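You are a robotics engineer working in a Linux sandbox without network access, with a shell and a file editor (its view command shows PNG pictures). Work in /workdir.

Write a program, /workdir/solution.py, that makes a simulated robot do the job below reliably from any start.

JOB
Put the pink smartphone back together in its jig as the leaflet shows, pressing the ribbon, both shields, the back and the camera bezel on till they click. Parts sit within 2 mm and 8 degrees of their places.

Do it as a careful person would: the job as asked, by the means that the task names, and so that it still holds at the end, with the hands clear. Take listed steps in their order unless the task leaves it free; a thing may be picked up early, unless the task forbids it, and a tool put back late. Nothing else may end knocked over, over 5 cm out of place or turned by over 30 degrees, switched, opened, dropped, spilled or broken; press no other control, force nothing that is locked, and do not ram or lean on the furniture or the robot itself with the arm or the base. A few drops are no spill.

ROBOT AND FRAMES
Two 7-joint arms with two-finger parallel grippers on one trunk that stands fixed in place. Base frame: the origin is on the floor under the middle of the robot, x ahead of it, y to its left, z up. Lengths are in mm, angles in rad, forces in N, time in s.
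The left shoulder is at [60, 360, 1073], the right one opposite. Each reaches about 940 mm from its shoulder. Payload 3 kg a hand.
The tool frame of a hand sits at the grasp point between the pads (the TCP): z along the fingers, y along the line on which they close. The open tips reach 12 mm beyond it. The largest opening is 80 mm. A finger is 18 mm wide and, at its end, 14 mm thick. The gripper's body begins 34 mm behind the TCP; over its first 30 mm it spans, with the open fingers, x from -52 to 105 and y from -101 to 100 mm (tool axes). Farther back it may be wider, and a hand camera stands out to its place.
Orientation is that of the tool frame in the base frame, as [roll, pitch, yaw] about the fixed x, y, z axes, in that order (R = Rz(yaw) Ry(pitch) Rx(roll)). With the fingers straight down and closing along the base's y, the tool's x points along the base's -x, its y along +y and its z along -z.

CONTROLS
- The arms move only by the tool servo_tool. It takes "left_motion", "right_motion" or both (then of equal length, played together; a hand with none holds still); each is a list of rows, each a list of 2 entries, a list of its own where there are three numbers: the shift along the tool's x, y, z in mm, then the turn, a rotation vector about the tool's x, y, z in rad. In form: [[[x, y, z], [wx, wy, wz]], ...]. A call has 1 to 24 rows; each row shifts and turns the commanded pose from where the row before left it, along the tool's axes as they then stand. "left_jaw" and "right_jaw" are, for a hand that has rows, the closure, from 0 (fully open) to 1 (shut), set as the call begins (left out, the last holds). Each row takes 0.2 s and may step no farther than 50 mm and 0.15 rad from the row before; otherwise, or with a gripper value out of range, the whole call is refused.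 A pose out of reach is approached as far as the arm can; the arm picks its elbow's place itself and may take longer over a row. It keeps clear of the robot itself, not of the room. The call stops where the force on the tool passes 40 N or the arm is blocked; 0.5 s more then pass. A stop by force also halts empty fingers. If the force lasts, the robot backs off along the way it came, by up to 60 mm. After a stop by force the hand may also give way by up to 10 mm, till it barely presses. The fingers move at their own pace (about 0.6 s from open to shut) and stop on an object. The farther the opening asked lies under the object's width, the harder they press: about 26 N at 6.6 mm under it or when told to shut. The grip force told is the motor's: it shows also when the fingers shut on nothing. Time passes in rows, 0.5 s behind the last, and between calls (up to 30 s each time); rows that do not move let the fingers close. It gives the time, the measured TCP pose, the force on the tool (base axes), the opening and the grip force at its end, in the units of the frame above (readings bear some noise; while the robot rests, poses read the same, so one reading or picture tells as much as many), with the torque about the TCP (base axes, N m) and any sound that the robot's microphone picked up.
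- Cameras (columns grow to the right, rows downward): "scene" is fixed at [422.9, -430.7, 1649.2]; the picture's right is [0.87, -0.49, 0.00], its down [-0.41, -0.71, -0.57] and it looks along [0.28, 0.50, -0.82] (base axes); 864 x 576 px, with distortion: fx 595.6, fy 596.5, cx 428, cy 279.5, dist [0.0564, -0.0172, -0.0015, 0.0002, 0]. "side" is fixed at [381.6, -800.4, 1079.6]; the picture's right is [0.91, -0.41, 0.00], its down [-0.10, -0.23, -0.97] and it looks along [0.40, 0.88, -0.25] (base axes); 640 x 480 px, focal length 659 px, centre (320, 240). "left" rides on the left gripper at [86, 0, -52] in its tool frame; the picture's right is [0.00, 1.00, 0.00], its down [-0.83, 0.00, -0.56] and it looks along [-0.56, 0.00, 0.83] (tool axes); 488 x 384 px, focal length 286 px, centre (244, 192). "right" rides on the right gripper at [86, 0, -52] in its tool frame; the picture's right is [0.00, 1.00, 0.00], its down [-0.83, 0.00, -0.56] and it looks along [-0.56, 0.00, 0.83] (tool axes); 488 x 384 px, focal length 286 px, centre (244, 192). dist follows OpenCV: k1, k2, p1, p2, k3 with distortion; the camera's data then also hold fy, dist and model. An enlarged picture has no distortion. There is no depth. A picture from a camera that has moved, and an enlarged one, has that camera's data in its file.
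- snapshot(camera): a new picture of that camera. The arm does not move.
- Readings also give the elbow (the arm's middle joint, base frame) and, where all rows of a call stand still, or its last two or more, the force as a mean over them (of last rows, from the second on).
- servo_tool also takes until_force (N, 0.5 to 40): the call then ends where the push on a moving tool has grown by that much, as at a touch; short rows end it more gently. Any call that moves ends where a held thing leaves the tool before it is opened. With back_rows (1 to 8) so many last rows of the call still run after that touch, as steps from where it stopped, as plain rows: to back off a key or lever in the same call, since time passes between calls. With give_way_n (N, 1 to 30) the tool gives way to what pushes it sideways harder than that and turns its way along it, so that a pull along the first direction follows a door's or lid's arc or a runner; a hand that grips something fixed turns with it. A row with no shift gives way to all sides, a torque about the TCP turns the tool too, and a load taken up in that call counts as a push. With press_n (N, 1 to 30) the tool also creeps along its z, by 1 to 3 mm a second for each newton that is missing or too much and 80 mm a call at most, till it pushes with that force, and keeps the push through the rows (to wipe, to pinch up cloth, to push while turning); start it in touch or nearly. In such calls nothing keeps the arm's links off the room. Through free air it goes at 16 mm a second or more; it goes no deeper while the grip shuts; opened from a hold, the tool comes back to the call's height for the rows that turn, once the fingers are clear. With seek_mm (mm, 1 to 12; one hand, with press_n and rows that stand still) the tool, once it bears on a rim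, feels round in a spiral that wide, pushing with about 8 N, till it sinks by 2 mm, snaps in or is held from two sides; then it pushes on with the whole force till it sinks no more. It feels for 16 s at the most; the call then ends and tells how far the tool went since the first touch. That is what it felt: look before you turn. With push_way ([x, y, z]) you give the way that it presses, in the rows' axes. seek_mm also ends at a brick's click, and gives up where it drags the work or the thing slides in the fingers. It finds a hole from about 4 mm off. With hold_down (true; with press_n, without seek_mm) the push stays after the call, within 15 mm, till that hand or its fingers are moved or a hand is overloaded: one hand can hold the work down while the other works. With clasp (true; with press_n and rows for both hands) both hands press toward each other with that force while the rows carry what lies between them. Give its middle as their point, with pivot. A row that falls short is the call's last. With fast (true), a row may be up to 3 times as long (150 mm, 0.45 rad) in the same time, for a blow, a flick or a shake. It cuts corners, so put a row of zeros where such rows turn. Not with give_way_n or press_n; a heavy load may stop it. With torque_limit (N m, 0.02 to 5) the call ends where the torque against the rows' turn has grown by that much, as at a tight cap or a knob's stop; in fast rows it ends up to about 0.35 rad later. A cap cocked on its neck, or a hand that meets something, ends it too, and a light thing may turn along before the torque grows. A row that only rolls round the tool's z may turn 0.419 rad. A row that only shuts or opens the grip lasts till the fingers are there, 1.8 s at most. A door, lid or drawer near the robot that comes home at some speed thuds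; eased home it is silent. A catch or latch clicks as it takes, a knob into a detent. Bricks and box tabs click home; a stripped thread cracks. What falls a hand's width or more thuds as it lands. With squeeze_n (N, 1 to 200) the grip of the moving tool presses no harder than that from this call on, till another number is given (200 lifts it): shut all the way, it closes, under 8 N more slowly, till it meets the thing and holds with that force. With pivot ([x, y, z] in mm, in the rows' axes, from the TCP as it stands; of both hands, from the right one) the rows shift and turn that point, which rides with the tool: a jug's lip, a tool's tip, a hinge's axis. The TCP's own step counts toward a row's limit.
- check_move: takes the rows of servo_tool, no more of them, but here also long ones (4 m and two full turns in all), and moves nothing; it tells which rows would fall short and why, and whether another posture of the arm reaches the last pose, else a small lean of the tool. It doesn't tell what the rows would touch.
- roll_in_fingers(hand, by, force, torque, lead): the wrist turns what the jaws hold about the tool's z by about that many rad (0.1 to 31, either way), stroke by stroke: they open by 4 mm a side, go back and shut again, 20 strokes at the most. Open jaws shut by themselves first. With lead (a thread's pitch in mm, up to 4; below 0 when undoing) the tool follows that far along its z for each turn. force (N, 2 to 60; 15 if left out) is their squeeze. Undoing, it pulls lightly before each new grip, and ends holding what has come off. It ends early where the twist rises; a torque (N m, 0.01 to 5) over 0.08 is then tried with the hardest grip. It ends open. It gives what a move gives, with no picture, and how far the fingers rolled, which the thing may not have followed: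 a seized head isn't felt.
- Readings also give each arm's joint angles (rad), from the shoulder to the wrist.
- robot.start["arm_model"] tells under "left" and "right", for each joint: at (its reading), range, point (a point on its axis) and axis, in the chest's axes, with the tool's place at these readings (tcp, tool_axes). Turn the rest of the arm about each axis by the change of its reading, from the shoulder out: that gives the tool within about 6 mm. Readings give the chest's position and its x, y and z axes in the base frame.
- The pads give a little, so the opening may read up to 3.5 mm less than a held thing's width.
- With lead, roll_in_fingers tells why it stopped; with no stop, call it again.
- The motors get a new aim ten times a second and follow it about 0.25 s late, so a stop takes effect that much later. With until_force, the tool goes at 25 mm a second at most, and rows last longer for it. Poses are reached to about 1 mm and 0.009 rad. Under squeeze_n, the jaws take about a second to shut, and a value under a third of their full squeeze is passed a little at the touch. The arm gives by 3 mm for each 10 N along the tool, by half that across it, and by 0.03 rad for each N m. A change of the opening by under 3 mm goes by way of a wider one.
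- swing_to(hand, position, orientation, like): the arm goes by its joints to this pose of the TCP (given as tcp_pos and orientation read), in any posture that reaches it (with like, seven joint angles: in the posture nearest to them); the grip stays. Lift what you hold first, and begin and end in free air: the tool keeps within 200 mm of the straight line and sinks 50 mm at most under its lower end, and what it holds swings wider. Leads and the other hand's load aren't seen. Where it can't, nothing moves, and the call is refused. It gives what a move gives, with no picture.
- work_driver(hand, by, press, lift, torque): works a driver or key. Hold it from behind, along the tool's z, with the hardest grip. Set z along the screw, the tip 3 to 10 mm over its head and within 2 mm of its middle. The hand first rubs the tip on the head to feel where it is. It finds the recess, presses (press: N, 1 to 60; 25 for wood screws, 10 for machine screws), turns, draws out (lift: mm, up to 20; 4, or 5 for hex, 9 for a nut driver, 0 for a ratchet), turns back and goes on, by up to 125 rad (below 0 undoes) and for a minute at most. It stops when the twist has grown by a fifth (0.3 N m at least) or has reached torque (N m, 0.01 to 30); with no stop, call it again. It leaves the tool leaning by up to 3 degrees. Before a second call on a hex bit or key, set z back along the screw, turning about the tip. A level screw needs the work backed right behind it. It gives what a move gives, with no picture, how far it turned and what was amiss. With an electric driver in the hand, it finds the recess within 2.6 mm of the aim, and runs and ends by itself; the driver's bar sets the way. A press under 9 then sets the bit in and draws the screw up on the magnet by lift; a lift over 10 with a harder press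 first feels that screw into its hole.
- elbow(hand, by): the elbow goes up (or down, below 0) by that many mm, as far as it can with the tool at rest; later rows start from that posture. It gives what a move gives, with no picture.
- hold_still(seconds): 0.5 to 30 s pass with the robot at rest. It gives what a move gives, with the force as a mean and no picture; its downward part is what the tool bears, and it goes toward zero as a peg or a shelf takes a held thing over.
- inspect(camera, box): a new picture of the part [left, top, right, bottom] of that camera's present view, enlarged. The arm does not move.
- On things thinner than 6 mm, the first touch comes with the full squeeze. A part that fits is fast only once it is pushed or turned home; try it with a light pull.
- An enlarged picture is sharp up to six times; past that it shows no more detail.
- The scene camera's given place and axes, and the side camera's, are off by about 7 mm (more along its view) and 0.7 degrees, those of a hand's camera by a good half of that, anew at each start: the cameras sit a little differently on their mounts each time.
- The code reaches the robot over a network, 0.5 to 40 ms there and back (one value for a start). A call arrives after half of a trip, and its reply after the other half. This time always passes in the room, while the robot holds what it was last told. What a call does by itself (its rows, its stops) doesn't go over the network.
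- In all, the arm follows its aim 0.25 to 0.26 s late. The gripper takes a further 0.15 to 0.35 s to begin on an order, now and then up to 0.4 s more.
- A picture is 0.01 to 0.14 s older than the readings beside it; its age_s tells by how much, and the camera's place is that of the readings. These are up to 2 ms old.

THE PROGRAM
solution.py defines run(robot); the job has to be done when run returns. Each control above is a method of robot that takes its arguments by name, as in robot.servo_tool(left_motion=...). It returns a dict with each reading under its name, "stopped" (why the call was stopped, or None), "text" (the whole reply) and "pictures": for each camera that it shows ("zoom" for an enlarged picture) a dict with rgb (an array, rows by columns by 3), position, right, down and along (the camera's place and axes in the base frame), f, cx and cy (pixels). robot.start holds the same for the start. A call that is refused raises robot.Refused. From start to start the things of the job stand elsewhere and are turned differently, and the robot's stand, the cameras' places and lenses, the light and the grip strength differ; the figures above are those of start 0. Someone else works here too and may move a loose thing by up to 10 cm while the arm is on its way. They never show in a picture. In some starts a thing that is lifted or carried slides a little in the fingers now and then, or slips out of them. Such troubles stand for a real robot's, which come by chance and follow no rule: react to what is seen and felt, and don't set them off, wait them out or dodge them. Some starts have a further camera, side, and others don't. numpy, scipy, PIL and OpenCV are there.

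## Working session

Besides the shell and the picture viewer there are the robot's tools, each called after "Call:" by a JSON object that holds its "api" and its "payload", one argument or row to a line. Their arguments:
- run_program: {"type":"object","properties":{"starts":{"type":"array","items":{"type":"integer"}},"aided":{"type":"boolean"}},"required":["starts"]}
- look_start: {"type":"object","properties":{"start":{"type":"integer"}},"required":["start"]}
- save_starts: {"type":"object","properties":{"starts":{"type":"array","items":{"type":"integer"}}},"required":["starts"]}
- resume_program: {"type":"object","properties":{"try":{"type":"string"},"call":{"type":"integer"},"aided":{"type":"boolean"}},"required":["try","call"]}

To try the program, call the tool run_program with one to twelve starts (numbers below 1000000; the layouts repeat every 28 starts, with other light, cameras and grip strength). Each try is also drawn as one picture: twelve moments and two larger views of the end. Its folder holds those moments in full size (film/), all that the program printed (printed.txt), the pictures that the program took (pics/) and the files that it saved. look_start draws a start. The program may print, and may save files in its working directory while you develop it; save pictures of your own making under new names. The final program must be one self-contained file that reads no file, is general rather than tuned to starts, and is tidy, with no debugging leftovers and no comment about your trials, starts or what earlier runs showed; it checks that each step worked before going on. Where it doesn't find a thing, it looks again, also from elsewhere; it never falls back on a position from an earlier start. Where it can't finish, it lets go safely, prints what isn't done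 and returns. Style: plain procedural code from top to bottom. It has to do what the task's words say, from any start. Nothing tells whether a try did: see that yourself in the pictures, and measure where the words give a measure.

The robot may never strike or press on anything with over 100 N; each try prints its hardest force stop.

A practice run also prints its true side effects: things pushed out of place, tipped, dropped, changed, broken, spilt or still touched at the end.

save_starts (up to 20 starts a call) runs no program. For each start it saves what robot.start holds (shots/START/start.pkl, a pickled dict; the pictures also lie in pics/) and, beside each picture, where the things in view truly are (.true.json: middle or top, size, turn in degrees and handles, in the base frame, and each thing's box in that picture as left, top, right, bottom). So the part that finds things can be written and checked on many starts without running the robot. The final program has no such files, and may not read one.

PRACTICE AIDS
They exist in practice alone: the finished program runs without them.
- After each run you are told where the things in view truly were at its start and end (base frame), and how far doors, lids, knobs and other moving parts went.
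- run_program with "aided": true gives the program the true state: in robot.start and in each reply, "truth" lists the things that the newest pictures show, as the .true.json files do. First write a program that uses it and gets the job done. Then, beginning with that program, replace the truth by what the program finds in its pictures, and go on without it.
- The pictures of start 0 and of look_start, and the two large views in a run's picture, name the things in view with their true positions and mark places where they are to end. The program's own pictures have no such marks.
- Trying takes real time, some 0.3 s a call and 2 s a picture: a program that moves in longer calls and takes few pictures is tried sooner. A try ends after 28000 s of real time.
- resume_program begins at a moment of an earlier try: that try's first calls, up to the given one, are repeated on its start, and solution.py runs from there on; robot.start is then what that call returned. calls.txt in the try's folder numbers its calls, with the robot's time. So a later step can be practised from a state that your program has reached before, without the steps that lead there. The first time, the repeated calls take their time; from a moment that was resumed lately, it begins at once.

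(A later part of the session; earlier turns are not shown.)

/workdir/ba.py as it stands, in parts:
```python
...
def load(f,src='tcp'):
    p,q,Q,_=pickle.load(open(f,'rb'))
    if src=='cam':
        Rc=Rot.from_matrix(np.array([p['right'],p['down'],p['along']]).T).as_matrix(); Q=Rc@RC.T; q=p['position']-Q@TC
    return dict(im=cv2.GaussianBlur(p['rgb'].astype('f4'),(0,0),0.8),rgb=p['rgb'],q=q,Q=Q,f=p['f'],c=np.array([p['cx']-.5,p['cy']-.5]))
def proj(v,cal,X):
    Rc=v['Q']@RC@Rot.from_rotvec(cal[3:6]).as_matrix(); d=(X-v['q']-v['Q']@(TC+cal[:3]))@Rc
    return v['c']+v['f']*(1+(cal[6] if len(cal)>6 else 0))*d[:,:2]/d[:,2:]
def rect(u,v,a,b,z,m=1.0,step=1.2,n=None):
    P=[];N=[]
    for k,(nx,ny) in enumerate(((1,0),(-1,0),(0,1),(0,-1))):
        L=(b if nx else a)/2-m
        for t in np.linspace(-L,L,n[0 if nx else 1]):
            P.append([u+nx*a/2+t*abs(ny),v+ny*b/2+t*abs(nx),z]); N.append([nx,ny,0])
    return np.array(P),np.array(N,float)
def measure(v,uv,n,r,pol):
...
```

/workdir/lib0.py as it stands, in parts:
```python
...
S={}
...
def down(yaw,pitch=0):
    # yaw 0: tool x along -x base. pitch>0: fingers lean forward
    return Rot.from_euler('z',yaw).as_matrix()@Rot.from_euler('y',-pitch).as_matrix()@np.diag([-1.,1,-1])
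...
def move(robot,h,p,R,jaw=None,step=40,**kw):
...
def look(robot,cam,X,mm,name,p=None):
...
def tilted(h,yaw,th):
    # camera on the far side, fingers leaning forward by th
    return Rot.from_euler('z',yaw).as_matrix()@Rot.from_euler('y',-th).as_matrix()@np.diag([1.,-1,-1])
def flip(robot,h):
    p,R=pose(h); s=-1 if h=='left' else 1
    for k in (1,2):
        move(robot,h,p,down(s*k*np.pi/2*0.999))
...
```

Call:
{"api": "run_program", "payload": {
  "starts": [8]
}}

```text
start 8: the program ran to its end; ended at 191 s after 255 calls; force stops 0; side effects: none; picture: runs/009_start8/film.png
truly, at the start (base frame, mm): blue logic board middle [830.0, 302.0, 754.0], turned -76.0 degrees; green socket board middle [845.0, 240.0, 754.0], turned -76.0 degrees; loudspeaker module middle [858.0, 188.0, 755.0], turned -76.0 degrees; large silver camera middle [768.0, 293.0, 756.0], turned -76.0 degrees; gold wide camera middle [782.0, 237.0, 756.0], turned -76.0 degrees; red earpiece middle [714.0, 280.0, 755.0], turned -76.0 degrees; coin motor middle [728.0, 223.0, 755.0], turned -76.0 degrees; silver flat battery middle [854.0, -236.0, 755.0], turned -82.0 degrees; orange ribbon strip middle [850.0, -313.0, 753.0], turned -82.0 degrees; steel upper shield middle [761.0, -249.0, 755.0], turned -82.0 degrees; black lower shield middle [728.0, -318.0, 755.0], turned -82.0 degrees; pink back shell middle [828.0, -401.0, 756.0], turned -82.0 degrees; camera bezel middle [742.0, 167.0, 754.0], turned -76.0 degrees; white sorting board middle [782.0, 237.0, 746.0], turned -76.0 degrees; pink phone chassis middle [765.0, -20.0, 757.0], turned -90.0 degrees; aluminium phone jig middle [765.0, -20.0, 749.0], turned -90.0 degrees
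truly, at the end (base frame, mm): blue logic board middle [830.0, 302.0, 754.0], turned -76.0 degrees; green socket board middle [845.0, 240.0, 754.0], turned -76.0 degrees; loudspeaker module middle [858.0, 188.0, 755.0], turned -76.0 degrees; large silver camera middle [768.0, 293.0, 756.0], turned -76.0 degrees; gold wide camera middle [782.0, 237.0, 756.0], turned -76.0 degrees; red earpiece middle [714.0, 280.0, 755.0], turned -76.0 degrees; coin motor middle [728.0, 223.0, 755.0], turned -76.0 degrees; silver flat battery middle [854.0, -236.0, 755.0], turned -82.0 degrees; orange ribbon strip middle [850.0, -313.0, 753.0], turned -82.0 degrees; steel upper shield middle [761.0, -249.0, 755.0], turned -82.0 degrees; black lower shield middle [728.0, -318.0, 755.0], turned -82.0 degrees; pink back shell middle [828.0, -401.0, 756.0], turned -82.0 degrees; camera bezel middle [742.0, 167.0, 754.0], turned -76.0 degrees; pink phone chassis middle [765.0, -20.0, 757.0], turned -90.0 degrees; aluminium phone jig middle [765.0, -20.0, 749.0], turned -90.0 degrees; white sorting board middle [782.0, 237.0, 746.0], turned -76.0 degrees
.003  0.002  0.    -0.002  0.     0.001  0.004] 174.4
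0 7 [699.93  -1.52 800.8 ] [700.3, -1.3, 800.8] [ 0.003  0.002  0.    -0.002  0.     0.001  0.004] 175.1
0 8 [699.75  -1.83 800.8 ] [700.0, -1.9, 800.8] [ 0.005  0.002  0.    -0.002  0.     0.001  0.006] 175.8
0 9 [699.57  -2.15 800.8 ] [700.0, -1.9, 800.8] [ 0.005  0.002  0.    -0.002  0.     0.001  0.006] 176.5
2 0 [7.0119e+02 7.3000e-01 8.0080e+02] [701.3, 0.6, 800.8] [0.    0.    0.001 0.    0.    0.    0.   ] 177.2
2 1 [7.0103e+02 4.2000e-01 8.0083e+02] [701.4, 0.7, 800.9] [0. 0. 0. 0. 0. 0. 0.] 178.0
2 2 [7.0088e+02 1.1000e-01 8.0086e+02] [700.7, -0.1, 800.7] [ 0.002  0.     0.    -0.002  0.     0.001  0.002] 178.7
2 3 [ 7.0072e+02 -1.9000e-01  8.0089e+02] [700.7, -0.1, 800.6] [ 0.002  0.     0.    -0.002  0.     0.001  0.002] 179.4
2 4 [ 7.0056e+02 -5.0000e-01  8.0093e+02] [700.7, -0.1, 800.6] [ 0.002  0.     0.    -0.002  0.     0.001  0.002] 180.1
2 5 [700.4   -0.81 800.96] [700.6, -1.1, 800.6] [ 0.003  0.002  0.    -0.002 -0.002  0.001  0.004] 180.8
2 6 [700.24  -1.12 800.99] [700.6, -1.1, 800.5] [ 0.003  0.002  0.    -0.002 -0.002  0.001  0.004] 181.5
2 7 [700.08  -1.42 801.03] [700.6, -1.1, 800.6] [ 0.003  0.002  0.    -0.002 -0.002  0.001  0.004] 182.2
2 8 [699.92  -1.73 801.06] [700.0, -1.9, 800.9] [ 0.005  0.002  0.    -0.002 -0.002  0.003  0.006] 183.0
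2 9 [699.77  -2.04 801.1 ] [700.0, -1.9, 800.8] [ 0.005  0.002  0.    -0.002 -0.002  0.001  0.006] 183.7
5 0 [7.0119e+02 7.3000e-01 8.0080e+02] [701.4, 0.9, 800.6] [-0.002  0.     0.001  0.    -0.002  0.     0.   ] 184.4
5 1 [701.16   0.81 800.73] [701.3, 0.7, 800.5] [ 0.     0.     0.001 -0.002 -0.002  0.     0.002] 185.1
5 2 [701.12   0.9  800.67] [701.3, 0.7, 800.5] [ 0.     0.     0.001 -0.002 -0.002  0.     0.002] 185.8
5 3 [701.08   0.99 800.61] [701.3, 0.7, 800.5] [ 0.     0.     0.001 -0.002 -0.002  0.     0.002] 186.6
5 4 [701.04   1.07 800.55] [701.3, 0.7, 800.5] [ 0.     0.     0.001 -0.002 -0.002  0.     0.002] 187.3
5 5 [701.01   1.16 800.49] [701.3, 0.7, 800.5] [ 0.     0.     0.001 -0.002 -0.002  0.     0.002] 188.0
5 6 [700.97   1.25 800.43] [701.3, 0.7, 800.5] [ 0.     0.     0.001 -0.002 -0.002  0.     0.002] 188.7
5 7 [700.93   1.34 800.37] [700.8, 1.2, 800.5] [ 0.    -0.002  0.     0.002 -0.002 -0.002  0.002] 189.4
5 8 [700.9    1.42 800.31] [700.7, 1.1, 800.4] [ 0.     0.     0.     0.002 -0.002 -0.002  0.002] 190.1
5 9 [700.86   1.51 800.25] [700.7, 1.1, 800.4] [ 0.     0.     0.     0.002 -0.002 -0.002  0.002] 190.8
```

```bash
cd /workdir; head -8 runs/009_start8/printed.txt; pip list 2>/dev/null | head -30; python3 -c "import matplotlib" ; cat > an1.py <<'E'
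import pickle,numpy as np
from scipy.spatial.transform import Rotation as Rot
np.set_printoptions(precision=2,suppress=True,linewidth=170)
log,m=pickle.load(open('runs/009_start8/log.pkl','rb'))
def fk(m,q):
    T=np.eye(4)
    for a,pt,d in zip(m['axis'],m['point'],np.array(q)-m['at']):
        R=Rot.from_rotvec(np.array(a)/np.linalg.norm(a)*d).as_matrix(); A=np.eye(4); A[:3,:3]=R; A[:3,3]=pt-R@pt; T=T@A
    return T[:3,:3]@m['tcp']+T[:3,3]+[0,0,1073],T[:3,:3]@np.array(m['tool_axes']).T
u=np.radians(.1)
q0=np.round(np.array(log[0][5])/u); p0=np.array([700,0,800]); R0=Rot.from_euler('xyz',log[0][4])
print(log[0][5])
for l in log[:120:2]+log[120:150]:
    n=np.round(np.array(l[5])/u); p,Q=fk(m,n*u)
    print(l[1],np.array(l[3])-p0,(n-q0).astype(int),np.array(l[3])-p,((Rot.from_euler('xyz',l[4])*R0.inv()).as_rotvec()*1000).round())
q=np.array(log[0][5])
for j in range(7):
    d=np.eye(7)[j]*u; print(j,fk(m,q+d)[0]-fk(m,q)[0])
E
python3 an1.py
```

```text
move right [ 500 -400 1020] err [-1.2  0.   2. ] [0.0016 0.     0.0006] None F [0.7, -0.5, 0.4] w 79.8 1.9 []
move left [600 200 950] err [0.  0.7 1.2] [ 0.0016 -0.     -0.0006] None F [0.6, 0.1, 0.8] w 79.9 3.2 []
move left [600.  200.7 951.2] err [ 0.1 -0.2 -1.7] [-0.005   0.0006 -0.0014] None F [-0.4, 0.2, 0.1] w 79.9 6.5 []
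move left [600.  200.7 951.2] err [ 0.  -0.5  0.2] [0.0016 0.     0.0019] None F [-0.8, -0.1, 0.9] w 79.9 9.9 []
move left [700   0 800] err [0.3 0.1 0. ] [-0.0034  0.001  -0.0012] None F [-0.2, 0.7, 0.4] w 79.9 11.8 []
real 132.9869225025177
0 0 [7.0119e+02 7.3000e-01 8.0080e+02] [701.4, 0.7, 800.5] [0. 0. 0. 0. 0. 0. 0.] 170.1
0 1 [7.0101e+02 4.1000e-01 8.0080e+02] [701.4, 0.7, 800.6] [0. 0. 0. 0. 0. 0. 0.] 170.8
[0.38, 0.845, 0.147, 1.618, -0.644, 0.438, -2.128]
[0.15 0.   0.  ] [0.4 0.3 0.2] [0 0 0 0 0 0 0] [0.23 0.41 0.03] [0. 0. 0.]
[0.45 0.   0.  ] [0.4 0.3 0.1] [0 0 0 0 0 0 0] [ 0.23  0.41 -0.07] [0. 0. 0.]
[0.75 0.   0.  ] [0.4 0.3 0.2] [0 0 0 0 0 0 0] [0.23 0.41 0.03] [0. 0. 0.]
[1.05 0.   0.  ] [ 0.4  0.1 -1. ] [ 0  1 -1 -1 -1  0  0] [-0.58 -0.78 -0.55] [0. 0. 0.]
[1.35 0.   0.  ] [ 1.8  0.5 -1. ] [-1  3  0 -3  0  1 -2] [ 0.37 -0.55  0.55] [0. 0. 0.]
[1.65 0.   0.  ] [ 1.3 -0.3 -0.9] [ 0  3  0 -4  0  1 -1] [-0.19  0.04 -0.12] [0. 0. 0.]
[1.95 0.   0.  ] [ 1.9 -0.3 -0.7] [ 0  4  0 -5  0  2 -2] [ 0.28 -0.18  0.79] [0. 0. 0.]
[2.25 0.   0.  ] [ 1.9 -0.3 -0.7] [ 0  4  0 -5  0  2 -2] [ 0.28 -0.18  0.79] [0. 0. 0.]
[2.55 0.   0.  ] [ 1.9 -0.3 -0.7] [ 0  4  0 -5  0  2 -2] [ 0.28 -0.18  0.79] [0. 0. 0.]
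[2.85 0.   0.  ] [ 2.4  0.8 -0.6] [-1  3  0 -5  0  1 -3] [-0.42  0.28 -0.59] [0. 0. 0.]
[2.85 0.   0.  ] [ 2.4  0.8 -0.6] [-1  3  0 -5  0  1 -3] [-0.42  0.28 -0.59] [0. 0. 0.]
[2.55 0.   0.  ] [ 2.4  0.8 -0.6] [-1  3  0 -5  0  1 -3] [-0.42  0.28 -0.59] [0. 0. 0.]
[2.25 0.   0.  ] [ 2.4  0.8 -0.6] [-1  3  0 -5  0  1 -3] [-0.42  0.28 -0.59] [0. 0. 0.]
[1.95 0.   0.  ] [ 2.4  0.8 -0.6] [-1  3  0 -5  0  1 -3] [-0.42  0.28 -0.59] [0. 0. 0.]
[1.65 0.   0.  ] [ 2.4  0.8 -0.6] [-1  3  0 -5  0  1 -3] [-0.42  0.28 -0.59] [0. 0. 0.]
[1.35 0.   0.  ] [ 1.1  0.  -0.7] [ 0  2  0 -2 -1  0 -1] [0.42 0.28 0.13] [0. 0. 0.]
[1.05 0.   0.  ] [ 1.1  0.  -0.8] [ 0  2  0 -3  0  0 -1] [-0.27  0.55 -0.74] [0. 0. 0.]
[0.75 0.   0.  ] [ 1.1  0.  -0.8] [ 0  2  0 -3  0  0 -1] [-0.27  0.55 -0.74] [0. 0. 0.]
[0.45 0.   0.  ] [ 1.1  0.  -0.8] [ 0  2  0 -3  0  0 -1] [-0.27  0.55 -0.74] [0. 0. 0.]
[0.15 0.   0.  ] [ 0.3  0.5 -0.4] [ 0  1  0  0 -1  0  0] [0.56 0.43 0.7 ] [0. 0. 0.]
[0.   0.15 0.  ] [ 0.3  0.5 -0.4] [ 0  1  0  0 -1  0  0] [0.56 0.43 0.7 ] [0. 0. 0.]
[0.   0.45 0.  ] [0.4 0.3 0.7] [-1 -1  0  0 -1  0  0] [-0.85 -0.54 -0.74] [0. 0. 0.]
[0.   0.75 0.  ] [0.4 0.4 0.5] [-1 -1  0  0 -1  0  0] [-0.85 -0.44 -0.94] [0. 0. 0.]
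[0.   1.05 0.  ] [0.4 0.4 0.5] [-1 -1  0  0 -1  0  0] [-0.85 -0.44 -0.94] [0. 0. 0.]
[0.   1.35 0.  ] [ 0.9  1.1 -0.4] [-1  1  0  0 -1 -1 -1] [0.41 0.22 0.49] [0. 0. 0.]
[0.   1.65 0.  ] [ 0.9  1.  -0.4] [-1  1  0  0 -1 -1 -1] [0.41 0.12 0.49] [0. 0. 0.]
[0.   1.95 0.  ] [-0.1  1.7  0.4] [-1 -2  0  3 -1 -1  0] [ 0.17  0.55 -0.22] [0. 0. 0.]
[0.   2.25 0.  ] [-0.1  1.7  0.4] [-1 -2  0  3 -1 -1  0] [ 0.17  0.55 -0.22] [0. 0. 0.]
[0.   2.55 0.  ] [-0.1  1.7  0.4] [-1 -2  0  3 -1 -1  0] [ 0.17  0.55 -0.22] [0. 0. 0.]
[0.   2.85 0.  ] [-0.1  1.7  0.4] [-1 -2  0  3 -1 -1  0] [ 0.17  0.55 -0.22] [0. 0. 0.]
[0.   2.85 0.  ] [0.4 2.4 0.6] [-2 -2  0  3 -1 -1 -1] [ 0.05  0.14 -0.02] [0. 0. 0.]
[0.   2.55 0.  ] [0.3 2.4 0.6] [-2 -2  0  3 -1 -1 -1] [-0.05  0.14 -0.02] [0. 0. 0.]
[0.   2.25 0.  ] [-0.1  1.6  0.7] [-1 -2  0  3 -1 -1  0] [0.17 0.45 0.08] [0. 0. 0.]
[0.   1.95 0.  ] [-0.1  1.6  0.7] [-1 -2  0  3 -1 -1  0] [0.17 0.45 0.08] [0. 0. 0.]
[0.   1.65 0.  ] [-0.1  1.6  0.7] [-1 -2  0  3 -1 -1  0] [0.17 0.45 0.08] [0. 0. 0.]
[0.   1.35 0.  ] [ 0.9  1.2 -0.5] [-1  1  0  0 -1 -1 -1] [0.41 0.32 0.39] [0. 0. 0.]
[0.   1.05 0.  ] [0.3 0.4 0.5] [-1  0  1  0 -1  1  0] [0.17 0.16 0.41] [0. 0. 0.]
[0.   0.75 0.  ] [0.3 0.3 0.5] [-1 -1  1  0 -1  1  0] [-0.27  0.23 -0.86] [0. 0. 0.]
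[0.   0.45 0.  ] [0.3 0.3 0.5] [-1 -1  1  0 -1  1  0] [-0.27  0.23 -0.86] [0. 0. 0.]
[0.   0.15 0.  ] [ 0.5  0.4 -0.5] [ 0  1  0 -1 -1  0  0] [ 0.07  0.59 -0.17] [0. 0. 0.]
[0.   0.   0.15] [ 0.5  0.3 -0.3] [ 0  1  0  0 -1  0  0] [0.76 0.23 0.8 ] [0. 0. 0.]
[0.   0.   0.45] [0.3 0.3 0.5] [-1  0  1  0 -1  1  0] [0.17 0.06 0.41] [0. 0. 0.]
[0.   0.   0.75] [0.3 0.3 0.6] [-1 -1  1  0 -1  1  0] [-0.27  0.23 -0.76] [0. 0. 0.]
[0.   0.   1.05] [0.3 0.3 0.6] [-1 -1  1  0 -1  1  0] [-0.27  0.23 -0.76] [0. 0. 0.]
[0.   0.   1.35] [0.3 0.3 0.6] [-1 -1  1  0 -1  1  0] [-0.27  0.23 -0.76] [0. 0. 0.]
[0.   0.   1.65] [ 1.4 -0.3  1.7] [-1  0  2 -3  0  3 -2] [-0.    0.71 -0.4 ] [0. 0. 0.]
[0.   0.   1.95] [ 1.4 -0.2  1.8] [-1  0  2 -2  0  3 -2] [0.69 0.55 0.47] [0. 0. 0.]
[0.   0.   2.25] [ 1.4 -0.2  1.7] [-1  0  2 -2  0  3 -2] [0.69 0.55 0.37] [0. 0. 0.]
[0.   0.   2.55] [ 1.2 -0.1  2.7] [-2 -1  2 -2  0  3 -2] [-0.58 -0.29  0.1 ] [0. 0. 0.]
[0.   0.   2.85] [ 1.2 -0.1  2.8] [-2 -1  2 -2  0  3 -2] [-0.58 -0.29  0.2 ] [0. 0. 0.]
[0.   0.   2.85] [ 1.2 -0.1  2.8] [-2 -1  2 -2  0  3 -2] [-0.58 -0.29  0.2 ] [0. 0. 0.]
[0.   0.   2.55] [ 1.2 -0.1  2.7] [-2 -1  2 -2  0  3 -2] [-0.58 -0.29  0.1 ] [0. 0. 0.]
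[0.   0.   2.25] [ 1.2 -0.2  1.6] [-1  0  2 -2  0  3 -2] [0.49 0.55 0.27] [0. 0. 0.]
[0.   0.   1.95] [ 1.2 -0.2  1.8] [-1  0  2 -2  0  3 -2] [0.49 0.55 0.47] [0. 0. 0.]
[0.   0.   1.65] [ 0.7 -0.   1.7] [-1 -1  1  0 -1  2 -1] [ 0.25 -0.37  0.55] [0. 0. 0.]
[0.   0.   1.35] [0.5 0.2 1.8] [-1 -1  1  0 -1  2 -1] [ 0.05 -0.17  0.65] [0. 0. 0.]
[0.   0.   1.05] [0.5 0.2 1.8] [-1 -1  1  0 -1  2 -1] [ 0.05 -0.17  0.65] [0. 0. 0.]
[0.   0.   0.75] [0.7 0.1 0.5] [-1  0  1 -1 -1  1  0] [-0.13  0.12 -0.36] [0. 0. 0.]
[0.   0.   0.45] [0.7 0.1 0.5] [-1  0  1 -1 -1  1  0] [-0.13  0.12 -0.36] [0. 0. 0.]
[0.   0.   0.15] [0.7 0.1 0.5] [-1  0  1 -1 -1  1  0] [-0.13  0.12 -0.36] [0. 0. 0.]
[ 0.27 -0.46 -0.92] [ 0.6  0.1 -0.7] [-1  1  1 -2 -2  1  0] [-0.49  0.2  -1.06] [0. 0. 0.]
[-0.97  0.63  0.83] [-0.2  0.7  1.7] [-1 -3  1  2 -2  0  1] [-0.4   0.75 -0.87] [0. 0. 0.]
[0.21 0.46 0.09] [0.7 0.  0.5] [-1  0  1 -1 -1  1  0] [-0.13  0.02 -0.36] [0. 0. 0.]
[ 0.87  0.63 -0.99] [ 1.2  1.1 -0.5] [-2  1  1 -1 -2  0  0] [ 0.05  0.12 -0.3 ] [0. 0. 0.]
[ 0.71 -0.93  0.46] [ 1.2 -1.6  0.5] [ 0  2  2 -4 -1  3  0] [0.6  0.44 0.17] [0. 0. 0.]
[-0.65  0.73  0.08] [-0.2  0.9  0.5] [-1 -1  1  2 -3  0  1] [0.47 0.59 0.46] [ 0. -2. -0.]
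[-0.4  -0.15 -0.94] [-0.3  0.5 -0.7] [-1  0  0  1 -3 -1  2] [-0.56 -0.48 -0.32] [-0. -1. -0.]
[-0.75  0.34  0.29] [-0.1  0.6  0.8] [-1 -1  1  2 -2  0  1] [0.58 0.3  0.76] [-0. -1. -0.]
[ 0.23 -0.23  0.99] [ 0.8 -0.   1.7] [-2 -1  2 -1 -1  2  0] [-0.42 -0.16 -0.35] [-0. -1. -0.]
[0.96 0.37 0.3 ] [0.7 0.2 0.6] [-1  0  2 -1 -2  1  0] [ 0.41  1.28 -0.39] [-0. -1. -0.]
[ 0.38 -0.22 -0.73] [ 0.8  0.1 -0.7] [-1  2  1 -2 -2  1  1] [0.15 0.02 0.21] [-0. -1. -0.]
[ 0.44  0.05 -0.38] [ 0.8  0.1 -0.6] [-1  1  1 -2 -2  1  1] [-0.29  0.2  -0.96] [-0. -1. -0.]
[-0.03  0.78  0.87] [0.5 0.9 0.9] [-2 -1  1  1 -2  0  1] [-0.14 -0.25  0.1 ] [ 0. -3.  0.]
[-0.28  0.14 -0.36] [ 0.3  0.5 -0.2] [-2  0  1  0 -3  0  1] [-0.61 -0.57 -0.51] [-0. -1. -0.]
[ 0.19 -0.32 -0.22] [ 0.  -0.6  0. ] [-1  0  1  0 -3  1  2] [-0.16 -0.86 -0.1 ] [-0. -1. -0.]
[ 0.78 -0.55  0.25] [ 0.9 -0.8 -0.2] [-1  2  2 -3 -2  2  1] [0.23 0.15 0.02] [-0. -1. -0.]
[-0.83  0.67  0.57] [-0.4  1.   1.2] [-2 -3  1  4 -3 -1  2] [ 0.03 -0.29 -0.05] [ 0. -2. -0.]
[-0.52  0.75 -0.88] [-0.4  1.  -0.6] [-1 -1  1  2 -4 -1  2] [ 0.13  0.99 -0.85] [-0. -1. -0.]
[-0.33 -0.7  -0.1 ] [-0.2 -0.5  0.6] [-1  0  2  0 -3  1  2] [0.19 0.31 0.38] [-0. -1. -0.]
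[ 0.59 -0.54 -0.9 ] [ 0.8 -1.2 -0.7] [-1  2  2 -4 -2  2  1] [-0.57  0.01 -1.25] [-0. -1. -0.]
[-0.19 -0.6  -0.82] [-0.2 -0.6 -0.4] [-1  1  1  0 -3  0  3] [-0.04 -0.73  0.56] [-0. -1. -2.]
[ 0.16 -0.4   0.34] [-0.1 -0.6  0.7] [-1  0  2  0 -3  1  2] [0.29 0.21 0.48] [-0. -1. -0.]
[-0.6   0.88 -0.27] [-0.6  1.  -0.6] [-2 -1  1  3 -4 -1  2] [ 0.   -0.39 -0.09] [-0. -1. -2.]
[-0.79  0.26  0.85] [-0.6  0.7  0.8] [-2 -2  2  3 -4  0  2] [0.23 0.26 0.13] [-0. -1. -0.]
[-0.12  0.91 -0.  ] [-0.4  1.3 -0.1] [-2 -1  1  2 -4 -1  2] [-0.49  0.18 -0.35] [-0. -1. -0.]
[-0.15  0.24  0.99] [ 0.1 -0.   1.2] [-2 -1  3  0 -3  2  1] [ 0.09  0.64 -0.21] [-0. -1. -0.]
[ 0.9  -0.08  0.52] [1.6 0.6 0.9] [-3  1  3 -3 -2  3 -1] [-0.1   0.26 -0.07] [-0. -1. -0.]
[-0.01  0.06  0.57] [ 0.  -0.2  0.9] [-2 -1  2  0 -3  1  2] [-0.68 -0.33 -0.6 ] [-0. -1. -2.]
[-0.17  0.47  0.42] [0.1 1.5 0.9] [-3 -2  2  3 -4  0  2] [ 0.31 -0.06  0.23] [-0. -1. -0.]
[ 0.86 -0.77  0.46] [ 0.8 -0.6  1. ] [-2  0  3 -2 -3  3  1] [-0.03  0.08 -0.47] [-0. -1. -0.]
0 [-0.63 -1.12  0.  ]
1 [-0.44  0.18 -1.27]
2 [-0.55 -1.07  0.13]
3 [-0.7   0.27 -0.77]
4 [-0.01 -0.01 -0.  ]
5 [-0.13  0.31 -0.21]
6 [-0.  0.  0.]Traceback (most recent call last):
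  File "<string>", line 1, in <module>
    import matplotlib
ModuleNotFoundError: No module named 'matplotlib'
```

```bash
cd /workdir; cat > an2.py <<'E'
import pickle,numpy as np,cv2
log,m=pickle.load(open('runs/009_start8/log.pkl','rb'))
p0=np.array([700,0,800])
im=np.full((800,1500,3),255,'u1')
for k,(a,b) in enumerate(((0,1),(0,2),(1,2))):
    f=lambda p:(int(150+k*500+p[a]*120),int(520-p[b]*120))
    for i in range(-1,3):
        for j in range(-2,4):
            p=np.zeros(3);p[a]=i;p[b]=j; cv2.drawMarker(im,f(p),(200,200,200),0,8)
    for n,l in enumerate(log):
        p=np.array(l[3])-p0+np.random.randn(3)*.015
        cv2.circle(im,f(p),3,{'line':(255,0,0),'rand':(0,int(255*(n-120)/100),255),'swing':(0,160,0)}[l[0]],-1)
cv2.imwrite('v/a.png',im)
R=[l for l in log if l[0]=='rand']; e=np.array([np.array(l[3])-p0-l[1] for l in R]); print(e.mean(0),e.std(0))
E
python3 an2.py
```

```text
[0.21573435 0.09089127 0.14773714] [0.34248376 0.38481477 0.34108614]
```

View /workdir/v/a.png

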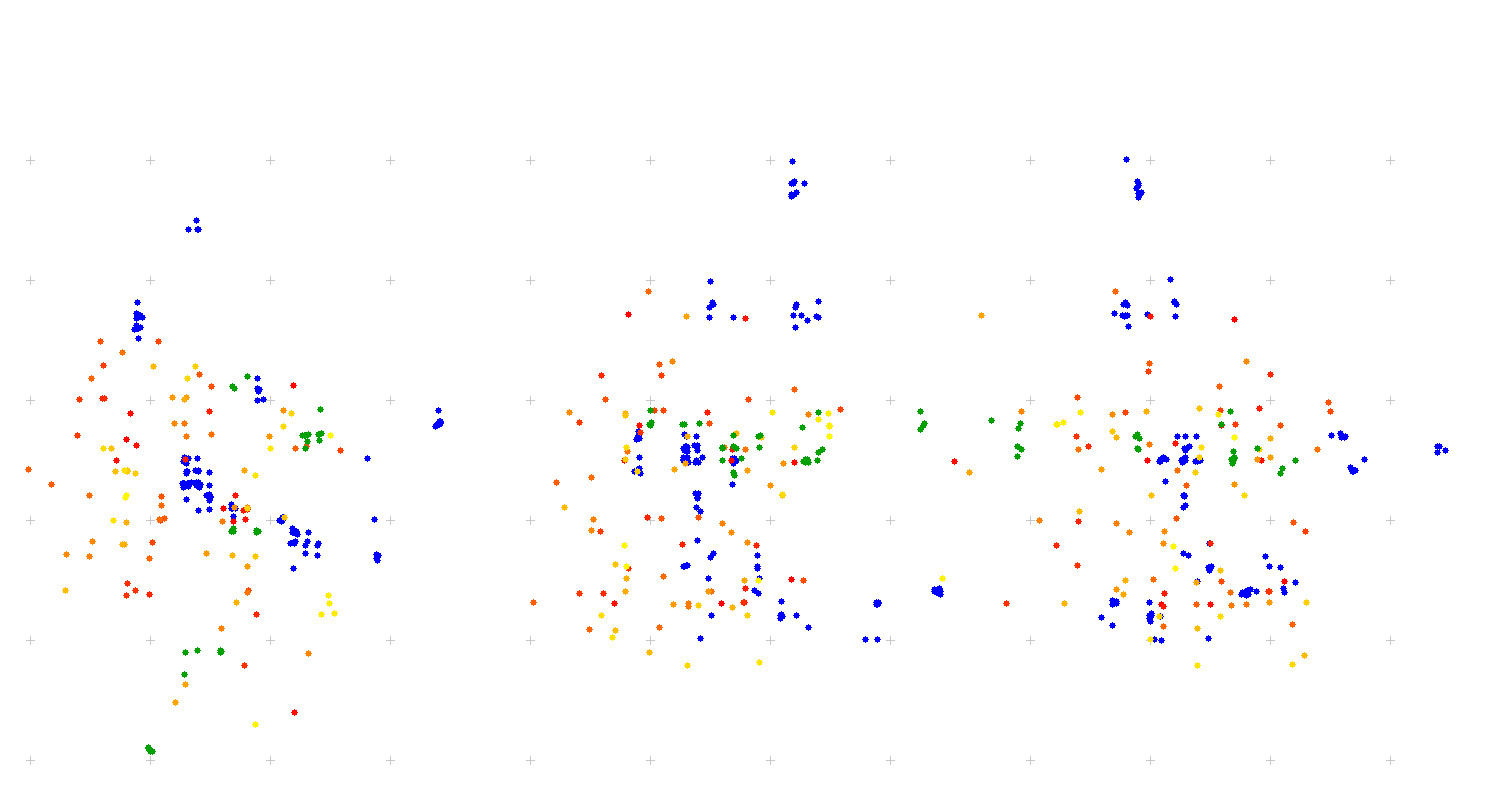

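```bash
cd /workdir; cat > an3.py <<'E'
import pickle,numpy as np,cv2
np.set_printoptions(precision=2,suppress=True,linewidth=170)
log,m=pickle.load(open('runs/009_start8/log.pkl','rb'))
p0=np.array([700,0,800])
P=np.array([l[3] for l in log])-p0
keep=[0]+[i for i in range(1,len(P)) if np.linalg.norm(P[i]-P[i-1])>.35]
g=np.arange(-2.2,2.21,.05); K=np.stack(np.meshgrid(g,g,g[g>=-1e-9]),-1).reshape(-1,3); K=K[np.linalg.norm(K,axis=1)>.55]
for name,idx in (('line',[i for i in keep if i<120]),('rand',[i for i in keep if 120<=i<220])):
    A=np.zeros(len(K),complex)
    for p in P[idx]: A+=np.exp(2j*np.pi*(K@p))
    A=np.abs(A)/len(idx); print(name,len(idx))
    for _ in range(6):
        i=A.argmax(); print(K[i],1/np.linalg.norm(K[i]),A[i]); A[(np.linalg.norm(K-K[i],axis=1)<.4)|(np.linalg.norm(K+K[i],axis=1)<.4)]=0
for i in range(1,120):
    if np.linalg.norm(P[i]-P[i-1])>.25: print(i,log[i][1],P[i-1],P[i],'err before',P[i-1]-log[i][1],'after',P[i]-log[i][1],P[i+1]-P[i],log[i][6])
E
python3 an3.py
```

```text
line 24
[ 1.8  -1.8   1.95] 0.31185351314999354 0.7390954686752481
[ 1.4   0.45 -0.  ] 0.6800204009180529 0.6806080082112983
[-0.95 -2.2   0.65] 0.4027480622201181 0.6716624690281909
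[0.8  1.85 2.2 ] 0.33515369273430634 0.6702022900715919
[0.9  1.95 1.5 ] 0.38173222287591546 0.6578109350485086
[ 0.65  0.9  -0.  ] 0.9007546982221023 0.6542177377418147
rand 91
[-1.25 -0.3   0.1 ] 0.7755667343294786 0.3909328352175369
[-1.95 -0.    0.95] 0.461020445557575 0.3647136674845115
[-0.  -0.   0.7] 1.42857142857145 0.3387961456880436
[ 1.7  -0.2   1.55] 0.4330465349744241 0.33083201763946174
[-1.8  2.2  2.2] 0.27820744203733005 0.31928876351222846
[-1.5 -2.2  0.3] 0.3731966854310379 0.3075369098771546
6 [1.05 0.   0.  ] [0.4 0.3 0.2] [ 0.4  0.1 -1. ] err before [-0.65  0.3   0.2 ] after [-0.65  0.1  -1.  ] [0.1 0.  0.2] [327.1, 241.3, 1220.7]
8 [1.35 0.   0.  ] [ 0.5  0.1 -0.8] [ 1.8  0.5 -1. ] err before [-0.85  0.1  -0.8 ] after [ 0.45  0.5  -1.  ] [-0.6 -0.9  0.2] [327.1, 239.9, 1220.3]
9 [1.5 0.  0. ] [ 1.8  0.5 -1. ] [ 1.2 -0.4 -0.8] err before [ 0.3  0.5 -1. ] after [-0.3 -0.4 -0.8] [ 0.1  0.1 -0.1] [327.1, 239.9, 1220.3]
11 [1.8 0.  0. ] [ 1.3 -0.3 -0.9] [ 1.9 -0.  -1. ] err before [-0.5 -0.3 -0.9] after [ 0.1 -0.  -1. ] [ 0.  -0.3  0.3] [327.1, 239.9, 1220.3]
12 [1.95 0.   0.  ] [ 1.9 -0.  -1. ] [ 1.9 -0.3 -0.7] err before [-0.05 -0.   -1.  ] after [-0.05 -0.3  -0.7 ] [0. 0. 0.] [327.1, 239.9, 1220.3]
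17 [2.7 0.  0. ] [ 1.9 -0.3 -0.7] [ 2.4  0.9 -0.6] err before [-0.8 -0.3 -0.7] after [-0.3  0.9 -0.6] [ 0.  -0.1  0. ] [327.1, 239.9, 1220.3]
30 [1.35 0.   0.  ] [ 2.4  0.8 -0.6] [ 1.1  0.  -0.7] err before [ 1.05  0.8  -0.6 ] after [-0.25  0.   -0.7 ] [ 0.   0.  -0.1] [327.6, 241.2, 1219.6]
37 [0.3 0.  0. ] [ 1.1  0.  -0.8] [ 0.4  0.5 -0.2] err before [ 0.8  0.  -0.8] after [ 0.1  0.5 -0.2] [-0.1  0.  -0.2] [324.5, 241.4, 1220.6]
42 [0.   0.45 0.  ] [ 0.3  0.5 -0.4] [0.4 0.3 0.7] err before [ 0.3   0.05 -0.4 ] after [ 0.4  -0.15  0.7 ] [ 0.   0.1 -0.2] [323.2, 240.5, 1220.7]
47 [0.  1.2 0. ] [0.4 0.4 0.5] [ 0.9  1.1 -0.6] err before [ 0.4 -0.8  0.5] after [ 0.9 -0.1 -0.6] [0.  0.  0.2] [323.6, 239.1, 1220.1]
51 [0.  1.8 0. ] [ 0.9  1.  -0.4] [-0.1  1.8  0.5] err before [ 0.9 -0.8 -0.4] after [-0.1  0.   0.5] [ 0.  -0.1 -0.1] [324.5, 241.4, 1222.0]
59 [0. 3. 0.] [-0.1  1.7  0.4] [0.4 2.5 0.6] err before [-0.1 -1.3  0.4] after [ 0.4 -0.5  0.6] [ 0.  -0.1  0. ] [324.5, 241.4, 1222.0]
63 [0.  2.4 0. ] [0.3 2.4 0.6] [-0.1  1.5  0.7] err before [0.3 0.  0.6] after [-0.1 -0.9  0.7] [0.  0.1 0. ] [324.5, 241.4, 1222.0]
69 [0.  1.5 0. ] [-0.1  1.6  0.7] [ 0.9  1.1 -0.6] err before [-0.1  0.1  0.7] after [ 0.9 -0.4 -0.6] [0.  0.1 0.1] [323.7, 242.3, 1220.9]
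71 [0.  1.2 0. ] [ 0.9  1.2 -0.5] [0.3 0.2 0.7] err before [ 0.9 -0.  -0.5] after [ 0.3 -1.   0.7] [ 0.   0.2 -0.2] [323.3, 241.5, 1222.5]
72 [0.   1.05 0.  ] [0.3 0.2 0.7] [0.3 0.4 0.5] err before [ 0.3  -0.85  0.7 ] after [ 0.3  -0.65  0.5 ] [0. 0. 0.] [323.3, 241.5, 1222.5]
78 [0.   0.15 0.  ] [0.3 0.3 0.5] [ 0.5  0.4 -0.5] err before [0.3  0.15 0.5 ] after [ 0.5   0.25 -0.5 ] [ 0.  -0.1  0.2] [325.6, 241.5, 1221.8]
81 [0.  0.  0.3] [ 0.5  0.3 -0.3] [0.3 0.4 0.7] err before [ 0.5  0.3 -0.6] after [0.3 0.4 0.4] [ 0.  -0.1 -0.2] [325.2, 239.4, 1222.4]
89 [0.  0.  1.5] [0.3 0.3 0.6] [0.5 0.2 2. ] err before [ 0.3  0.3 -0.9] after [0.5 0.2 0.5] [ 0.9 -0.5 -0.3] [325.1, 243.4, 1221.6]
90 [0.   0.   1.65] [0.5 0.2 2. ] [ 1.4 -0.3  1.7] err before [0.5  0.2  0.35] after [ 1.4  -0.3   0.05] [-0.1  0.1  0. ] [325.2, 241.1, 1223.0]
95 [0.  0.  2.4] [ 1.4 -0.2  1.7] [ 1.2 -0.2  3. ] err before [ 1.4 -0.2 -0.7] after [ 1.2 -0.2  0.6] [ 0.   0.1 -0.3] [321.7, 241.8, 1224.4]
96 [0.   0.   2.55] [ 1.2 -0.2  3. ] [ 1.2 -0.1  2.7] err before [ 1.2  -0.2   0.45] after [ 1.2  -0.1   0.15] [0. 0. 0.] [321.7, 241.8, 1224.4]
104 [0.   0.   2.25] [ 1.2 -0.1  2.7] [ 1.2 -0.2  1.6] err before [ 1.2  -0.1   0.45] after [ 1.2  -0.2  -0.65] [0.  0.  0.2] [326.7, 242.4, 1222.6]
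108 [0.   0.   1.65] [ 1.2 -0.2  1.7] [ 0.7 -0.   1.7] err before [ 1.2  -0.2   0.05] after [ 0.7  -0.    0.05] [-0.2  0.2  0. ] [326.7, 242.4, 1222.6]
109 [0.  0.  1.5] [ 0.7 -0.   1.7] [0.5 0.2 1.7] err before [ 0.7 -0.   0.2] after [0.5 0.2 0.2] [0.  0.  0.1] [326.7, 242.4, 1222.6]
113 [0.  0.  0.9] [0.5 0.2 1.8] [0.7 0.1 0.3] err before [0.5 0.2 0.9] after [ 0.7  0.1 -0.6] [0.  0.  0.2] [326.7, 242.4, 1222.6]
```

```bash
cd /workdir; cat lib0.py > solution.py; cat >> solution.py <<'E'
def run(robot):
    S['r']=robot.start; h='right'
    C=np.array([765,-20,760.])
    move(robot,'left',[500,400,1020],down(0))
    move(robot,h,[650,-100,930],down(0)); flip(robot,h)
    R=tilted(h,0,0.4); move(robot,h,C+[15,0,40],R)
    c=np.zeros(3); k=0; log=[]
    for ax in (1,0,2):
        for i in range(12):
            d=np.eye(3)[ax]*0.2; c=c+d
            S['r']=robot.servo_tool(right_motion=[[(R.T@d).tolist(),[0,0,0]]]+[[[0,0,0],[0,0,0]]]*2)
            look(robot,h,C+[45,0,0],55,f'c{k:02d}'); k+=1; log.append(c)
    np.save('cmd.npy',log)
E
cat > ba3.py <<'E'
from ba import *
x=np.load('cal8.npy'); G=x[8:].reshape(-1,5).copy(); G[:,:4]/=1.003
ns=[(max(4,int(g[3]/2)),max(4,int(g[2]/2))) for g in G]
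a=[rect(*g,m=1.5,n=n) for g,n in zip(G,ns)]
P,N,pol=np.vstack([x[0] for x in a]),np.vstack([x[1] for x in a]),np.concatenate([np.full(len(x[0]),1 if k<8 else -1) for k,x in enumerate(a)])
P=P+[765,-20,759]; D=sys.argv[1]
fs=sorted(glob.glob(D+'/c??.pkl')); C=np.load(D+'/cmd.npy')
V=[load(f) for f in fs]; V2=[load(f,'cam') for f in fs]
cal=x[:6].copy()
for s in range(len(V)):
    y=np.zeros(3)
    def mv(v,y): return dict(v,q=v['q']+y[:3],Q=V[0]['Q'])
    for r in (15,8,4,3):
        v=mv(V[s],y)
        uv=proj(v,cal,P); t=proj(v,cal,P+.1*np.cross([0,0,1],N))-uv; n=t[:,::-1]*[1,-1]; n/=np.linalg.norm(n,axis=1)[:,None]
        n*=np.sign(((proj(v,cal,P+.1*N)-uv)*n).sum(1))[:,None]
        m,ok=measure(v,uv,n,r,pol)
        res=lambda y:((proj(mv(V[s],y),cal,P[ok])-m[ok])*n[ok]).sum(1)
        y=least_squares(res,y,loss='soft_l1',f_scale=.3).x
    if s==0: y0=y
    print('cmd',C[s]-C[0],'vision',(V[s]['q']+y-y0-V[0]['q']).round(2),'tcp',V[s]['q']-V[0]['q'],'cam',(V2[s]['q']-V2[0]['q']).round(2),(Rot.from_matrix(V[s]['Q']@V[0]['Q'].T).as_rotvec()*1000).round(),round(np.median(np.abs(res(y)))*1.48,2))
E
```

```text
(no output)
```

Call:
{"api": "run_program", "payload": {
  "starts": [8]
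}}

```text
start 8: the program ran to its end; ended at 52 s after 77 calls; force stops 0; side effects: none; picture: runs/010_start8/film.png
truly, at the start (base frame, mm): blue logic board middle [830.0, 302.0, 754.0], turned -76.0 degrees; green socket board middle [845.0, 240.0, 754.0], turned -76.0 degrees; loudspeaker module middle [858.0, 188.0, 755.0], turned -76.0 degrees; large silver camera middle [768.0, 293.0, 756.0], turned -76.0 degrees; gold wide camera middle [782.0, 237.0, 756.0], turned -76.0 degrees; red earpiece middle [714.0, 280.0, 755.0], turned -76.0 degrees; coin motor middle [728.0, 223.0, 755.0], turned -76.0 degrees; silver flat battery middle [854.0, -236.0, 755.0], turned -82.0 degrees; orange ribbon strip middle [850.0, -313.0, 753.0], turned -82.0 degrees; steel upper shield middle [761.0, -249.0, 755.0], turned -82.0 degrees; black lower shield middle [728.0, -318.0, 755.0], turned -82.0 degrees; pink back shell middle [828.0, -401.0, 756.0], turned -82.0 degrees; camera bezel middle [742.0, 167.0, 754.0], turned -76.0 degrees; white sorting board middle [782.0, 237.0, 746.0], turned -76.0 degrees; pink phone chassis middle [765.0, -20.0, 757.0], turned -90.0 degrees; aluminium phone jig middle [765.0, -20.0, 749.0], turned -90.0 degrees
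truly, at the end (base frame, mm): blue logic board middle [830.0, 302.0, 754.0], turned -76.0 degrees; green socket board middle [845.0, 240.0, 754.0], turned -76.0 degrees; loudspeaker module middle [858.0, 188.0, 755.0], turned -76.0 degrees; large silver camera middle [768.0, 293.0, 756.0], turned -76.0 degrees; gold wide camera middle [782.0, 237.0, 756.0], turned -76.0 degrees; red earpiece middle [714.0, 280.0, 755.0], turned -76.0 degrees; coin motor middle [728.0, 223.0, 755.0], turned -76.0 degrees; silver flat battery middle [854.0, -236.0, 755.0], turned -82.0 degrees; orange ribbon strip middle [850.0, -313.0, 753.0], turned -82.0 degrees; steel upper shield middle [761.0, -249.0, 755.0], turned -82.0 degrees; black lower shield middle [728.0, -318.0, 755.0], turned -82.0 degrees; pink back shell middle [828.0, -401.0, 756.0], turned -82.0 degrees; camera bezel middle [742.0, 167.0, 754.0], turned -76.0 degrees; pink phone chassis middle [765.0, -20.0, 757.0], turned -90.0 degrees; aluminium phone jig middle [765.0, -20.0, 749.0], turned -90.0 degrees; white sorting board middle [782.0, 237.0, 746.0], turned -76.0 degrees
move left [ 500  400 1020] err [-0.8 -0.1  0.8] [-0.0016 -0.003  -0.0016] None F [0.0, 0.0, -0.4] w 79.9 1.6 []
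move right [ 650 -100  930] err [0.3 1.  1.4] [-0.0016  0.004  -0.0004] None F [-0.3, 0.5, -0.3] w 79.8 3.1 []
move right [650.3 -99.  931.4] err [ 0.2 -0.8 -1.1] [-0.001  -0.0056 -0.0016] None F [-0.2, -1.0, -0.2] w 79.8 6.4 []
move right [650.3 -99.  931.4] err [-0.2 -0.2  0.3] [0.0036 0.002  0.0011] None F [0.0, -0.4, 0.3] w 79.8 9.7 []
move right [780. -20. 800.] err [0.9 0.3 0.9] [-0.0033  0.002  -0.0054] None F [0.4, -0.1, 0.4] w 79.8 11.4 []
```

```bash
cd /workdir; python3 ba3.py $(ls -d runs/*/ | tail -1)
```

```text
cmd [0. 0. 0.] vision [0. 0. 0.] tcp [0. 0. 0.] cam [0. 0. 0.] [0. 0. 0.] 0.22
cmd [0.  0.2 0. ] vision [-0.01 -0.02 -0.05] tcp [-0.1  0.   0. ] cam [-0.11  0.   -0.09] [0. 0. 0.] 0.2
cmd [0.  0.4 0. ] vision [-0.   -0.03 -0.04] tcp [0. 0. 0.] cam [-0.01  0.    0.01] [0. 0. 0.] 0.21
cmd [0.  0.6 0. ] vision [ 0.42  0.86 -0.07] tcp [ 0.5  1.  -0.1] cam [ 0.41  0.81 -0.11] [0. 0. 0.] 0.21
cmd [0.  0.8 0. ] vision [ 0.45  0.86 -0.03] tcp [ 0.5  1.  -0.1] cam [ 0.41  0.72 -0.01] [0. 0. 0.] 0.21
cmd [0. 1. 0.] vision [-0.43  1.26  0.  ] tcp [-0.5  1.4  0. ] cam [-0.4   1.12  0.1 ] [0. 0. 0.] 0.16
cmd [0.  1.2 0. ] vision [-0.46  1.28 -0.04] tcp [-0.5  1.4  0. ] cam [-0.4   1.12 -0.  ] [0. 0. 0.] 0.17
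cmd [0.  1.4 0. ] vision [-0.45  1.28 -0.03] tcp [-0.5  1.4  0. ] cam [-0.4   1.12  0.1 ] [0. 0. 0.] 0.17
cmd [0.  1.6 0. ] vision [-0.45  1.27 -0.04] tcp [-0.5  1.4  0. ] cam [-0.4   1.12  0.1 ] [0. 0. 0.] 0.15
cmd [0.  1.8 0. ] vision [-0.45  1.26 -0.04] tcp [-0.5  1.4  0. ] cam [-0.4   1.12  0.1 ] [0. 0. 0.] 0.17
cmd [0. 2. 0.] vision [-0.44  1.26 -0.04] tcp [-0.5  1.4  0. ] cam [-0.4   1.12  0.1 ] [0. 0. 0.] 0.16
cmd [0.  2.2 0. ] vision [-0.01  2.15 -0.07] tcp [-0.3  2.1 -0.1] cam [-0.09  2.13 -0.11] [0. 0. 0.] 0.19
cmd [0.2 2.2 0. ] vision [-0.    2.16 -0.04] tcp [-0.2  2.1 -0.1] cam [ 0.01  2.23 -0.11] [0. 0. 0.] 0.2
cmd [0.4 2.2 0. ] vision [ 0.01  2.15 -0.03] tcp [-0.2  2.1 -0.1] cam [ 0.01  2.13 -0.01] [0. 0. 0.] 0.21
cmd [0.6 2.2 0. ] vision [ 0.01  2.14 -0.05] tcp [-0.2  2.  -0.1] cam [ 0.01  2.13 -0.01] [0. 0. 0.] 0.18
cmd [0.8 2.2 0. ] vision [ 0.01  2.13 -0.05] tcp [-0.2  2.  -0.1] cam [ 0.01  2.13 -0.01] [0. 0. 0.] 0.18
cmd [1.  2.2 0. ] vision [ 0.89  1.66 -0.09] tcp [ 1.   1.6 -0.3] cam [ 1.    1.34 -0.2 ] [0. 0. 0.] 0.22
cmd [1.2 2.2 0. ] vision [ 1.31  2.58 -0.11] tcp [ 1.4  2.7 -0.2] cam [ 1.3   2.51 -0.1 ] [0. 0. 0.] 0.2
cmd [1.4 2.2 0. ] vision [ 1.33  2.55 -0.06] tcp [ 1.4  2.7 -0.1] cam [ 1.3   2.52 -0.1 ] [0. 0. 0.] 0.18
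cmd [1.6 2.2 0. ] vision [ 1.34  2.55 -0.06] tcp [ 1.4  2.7 -0.1] cam [ 1.3   2.52 -0.1 ] [0. 0. 0.] 0.19
cmd [1.8 2.2 0. ] vision [ 1.33  2.55 -0.07] tcp [ 1.4  2.7 -0.1] cam [ 1.3   2.52 -0.1 ] [0. 0. 0.] 0.2
cmd [2.  2.2 0. ] vision [ 2.19  2.09 -0.12] tcp [ 2.2  1.9 -0.2] cam [ 2.21  1.93 -0.01] [0. 0. 0.] 0.2
cmd [2.2 2.2 0. ] vision [ 2.22  2.1  -0.07] tcp [ 2.2  1.9 -0.1] cam [ 2.22  1.93 -0.01] [0. 0. 0.] 0.2
cmd [2.4 2.2 0. ] vision [ 2.22  2.1  -0.07] tcp [ 2.2  1.9 -0.1] cam [ 2.22  1.92 -0.01] [0. 0. 0.] 0.19
cmd [2.4 2.2 0.2] vision [ 2.23  2.09 -0.07] tcp [ 2.2  1.9 -0.1] cam [ 2.22  1.93 -0.01] [0. 0. 0.] 0.18
cmd [2.4 2.2 0.4] vision [ 2.23  2.08 -0.06] tcp [ 2.2  1.9 -0.1] cam [ 2.22  1.93 -0.01] [0. 0. 0.] 0.17
cmd [2.4 2.2 0.6] vision [ 2.24  2.08 -0.06] tcp [ 2.2  1.9 -0.1] cam [ 2.22  1.93 -0.01] [0. 0. 0.] 0.18
cmd [2.4 2.2 0.8] vision [ 2.23  2.08 -0.06] tcp [ 2.2  1.9 -0.1] cam [ 2.22  1.93 -0.01] [0. 0. 0.] 0.17
cmd [2.4 2.2 1. ] vision [2.22 2.04 0.92] tcp [2.1 2.2 1.1] cam [2.2  1.92 0.9 ] [0. 0. 0.] 0.22
cmd [2.4 2.2 1.2] vision [2.23 2.04 0.92] tcp [2.1 2.2 1.1] cam [2.2  1.93 0.9 ] [0. 0. 0.] 0.21
cmd [2.4 2.2 1.4] vision [2.22 2.06 0.93] tcp [2.1 2.2 1.1] cam [2.2  1.93 0.9 ] [0. 0. 0.] 0.21
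cmd [2.4 2.2 1.6] vision [2.23 2.05 0.93] tcp [2.1 2.2 1.1] cam [2.2  1.93 0.9 ] [0. 0. 0.] 0.22
cmd [2.4 2.2 1.8] vision [2.22 2.05 0.92] tcp [2.1 2.2 1.1] cam [2.2  1.93 0.9 ] [0. 0. 0.] 0.23
cmd [2.4 2.2 2. ] vision [2.22 2.03 1.91] tcp [2.2 1.8 1.6] cam [2.21 1.93 2.09] [0. 0. 0.] 0.24
cmd [2.4 2.2 2.2] vision [2.22 2.05 1.91] tcp [2.2 1.9 1.6] cam [2.21 2.02 2.09] [0. 0. 0.] 0.22
cmd [2.4 2.2 2.4] vision [2.22 2.06 1.91] tcp [2.2 1.9 1.6] cam [2.21 2.03 2.09] [0. 0. 0.] 0.24
```

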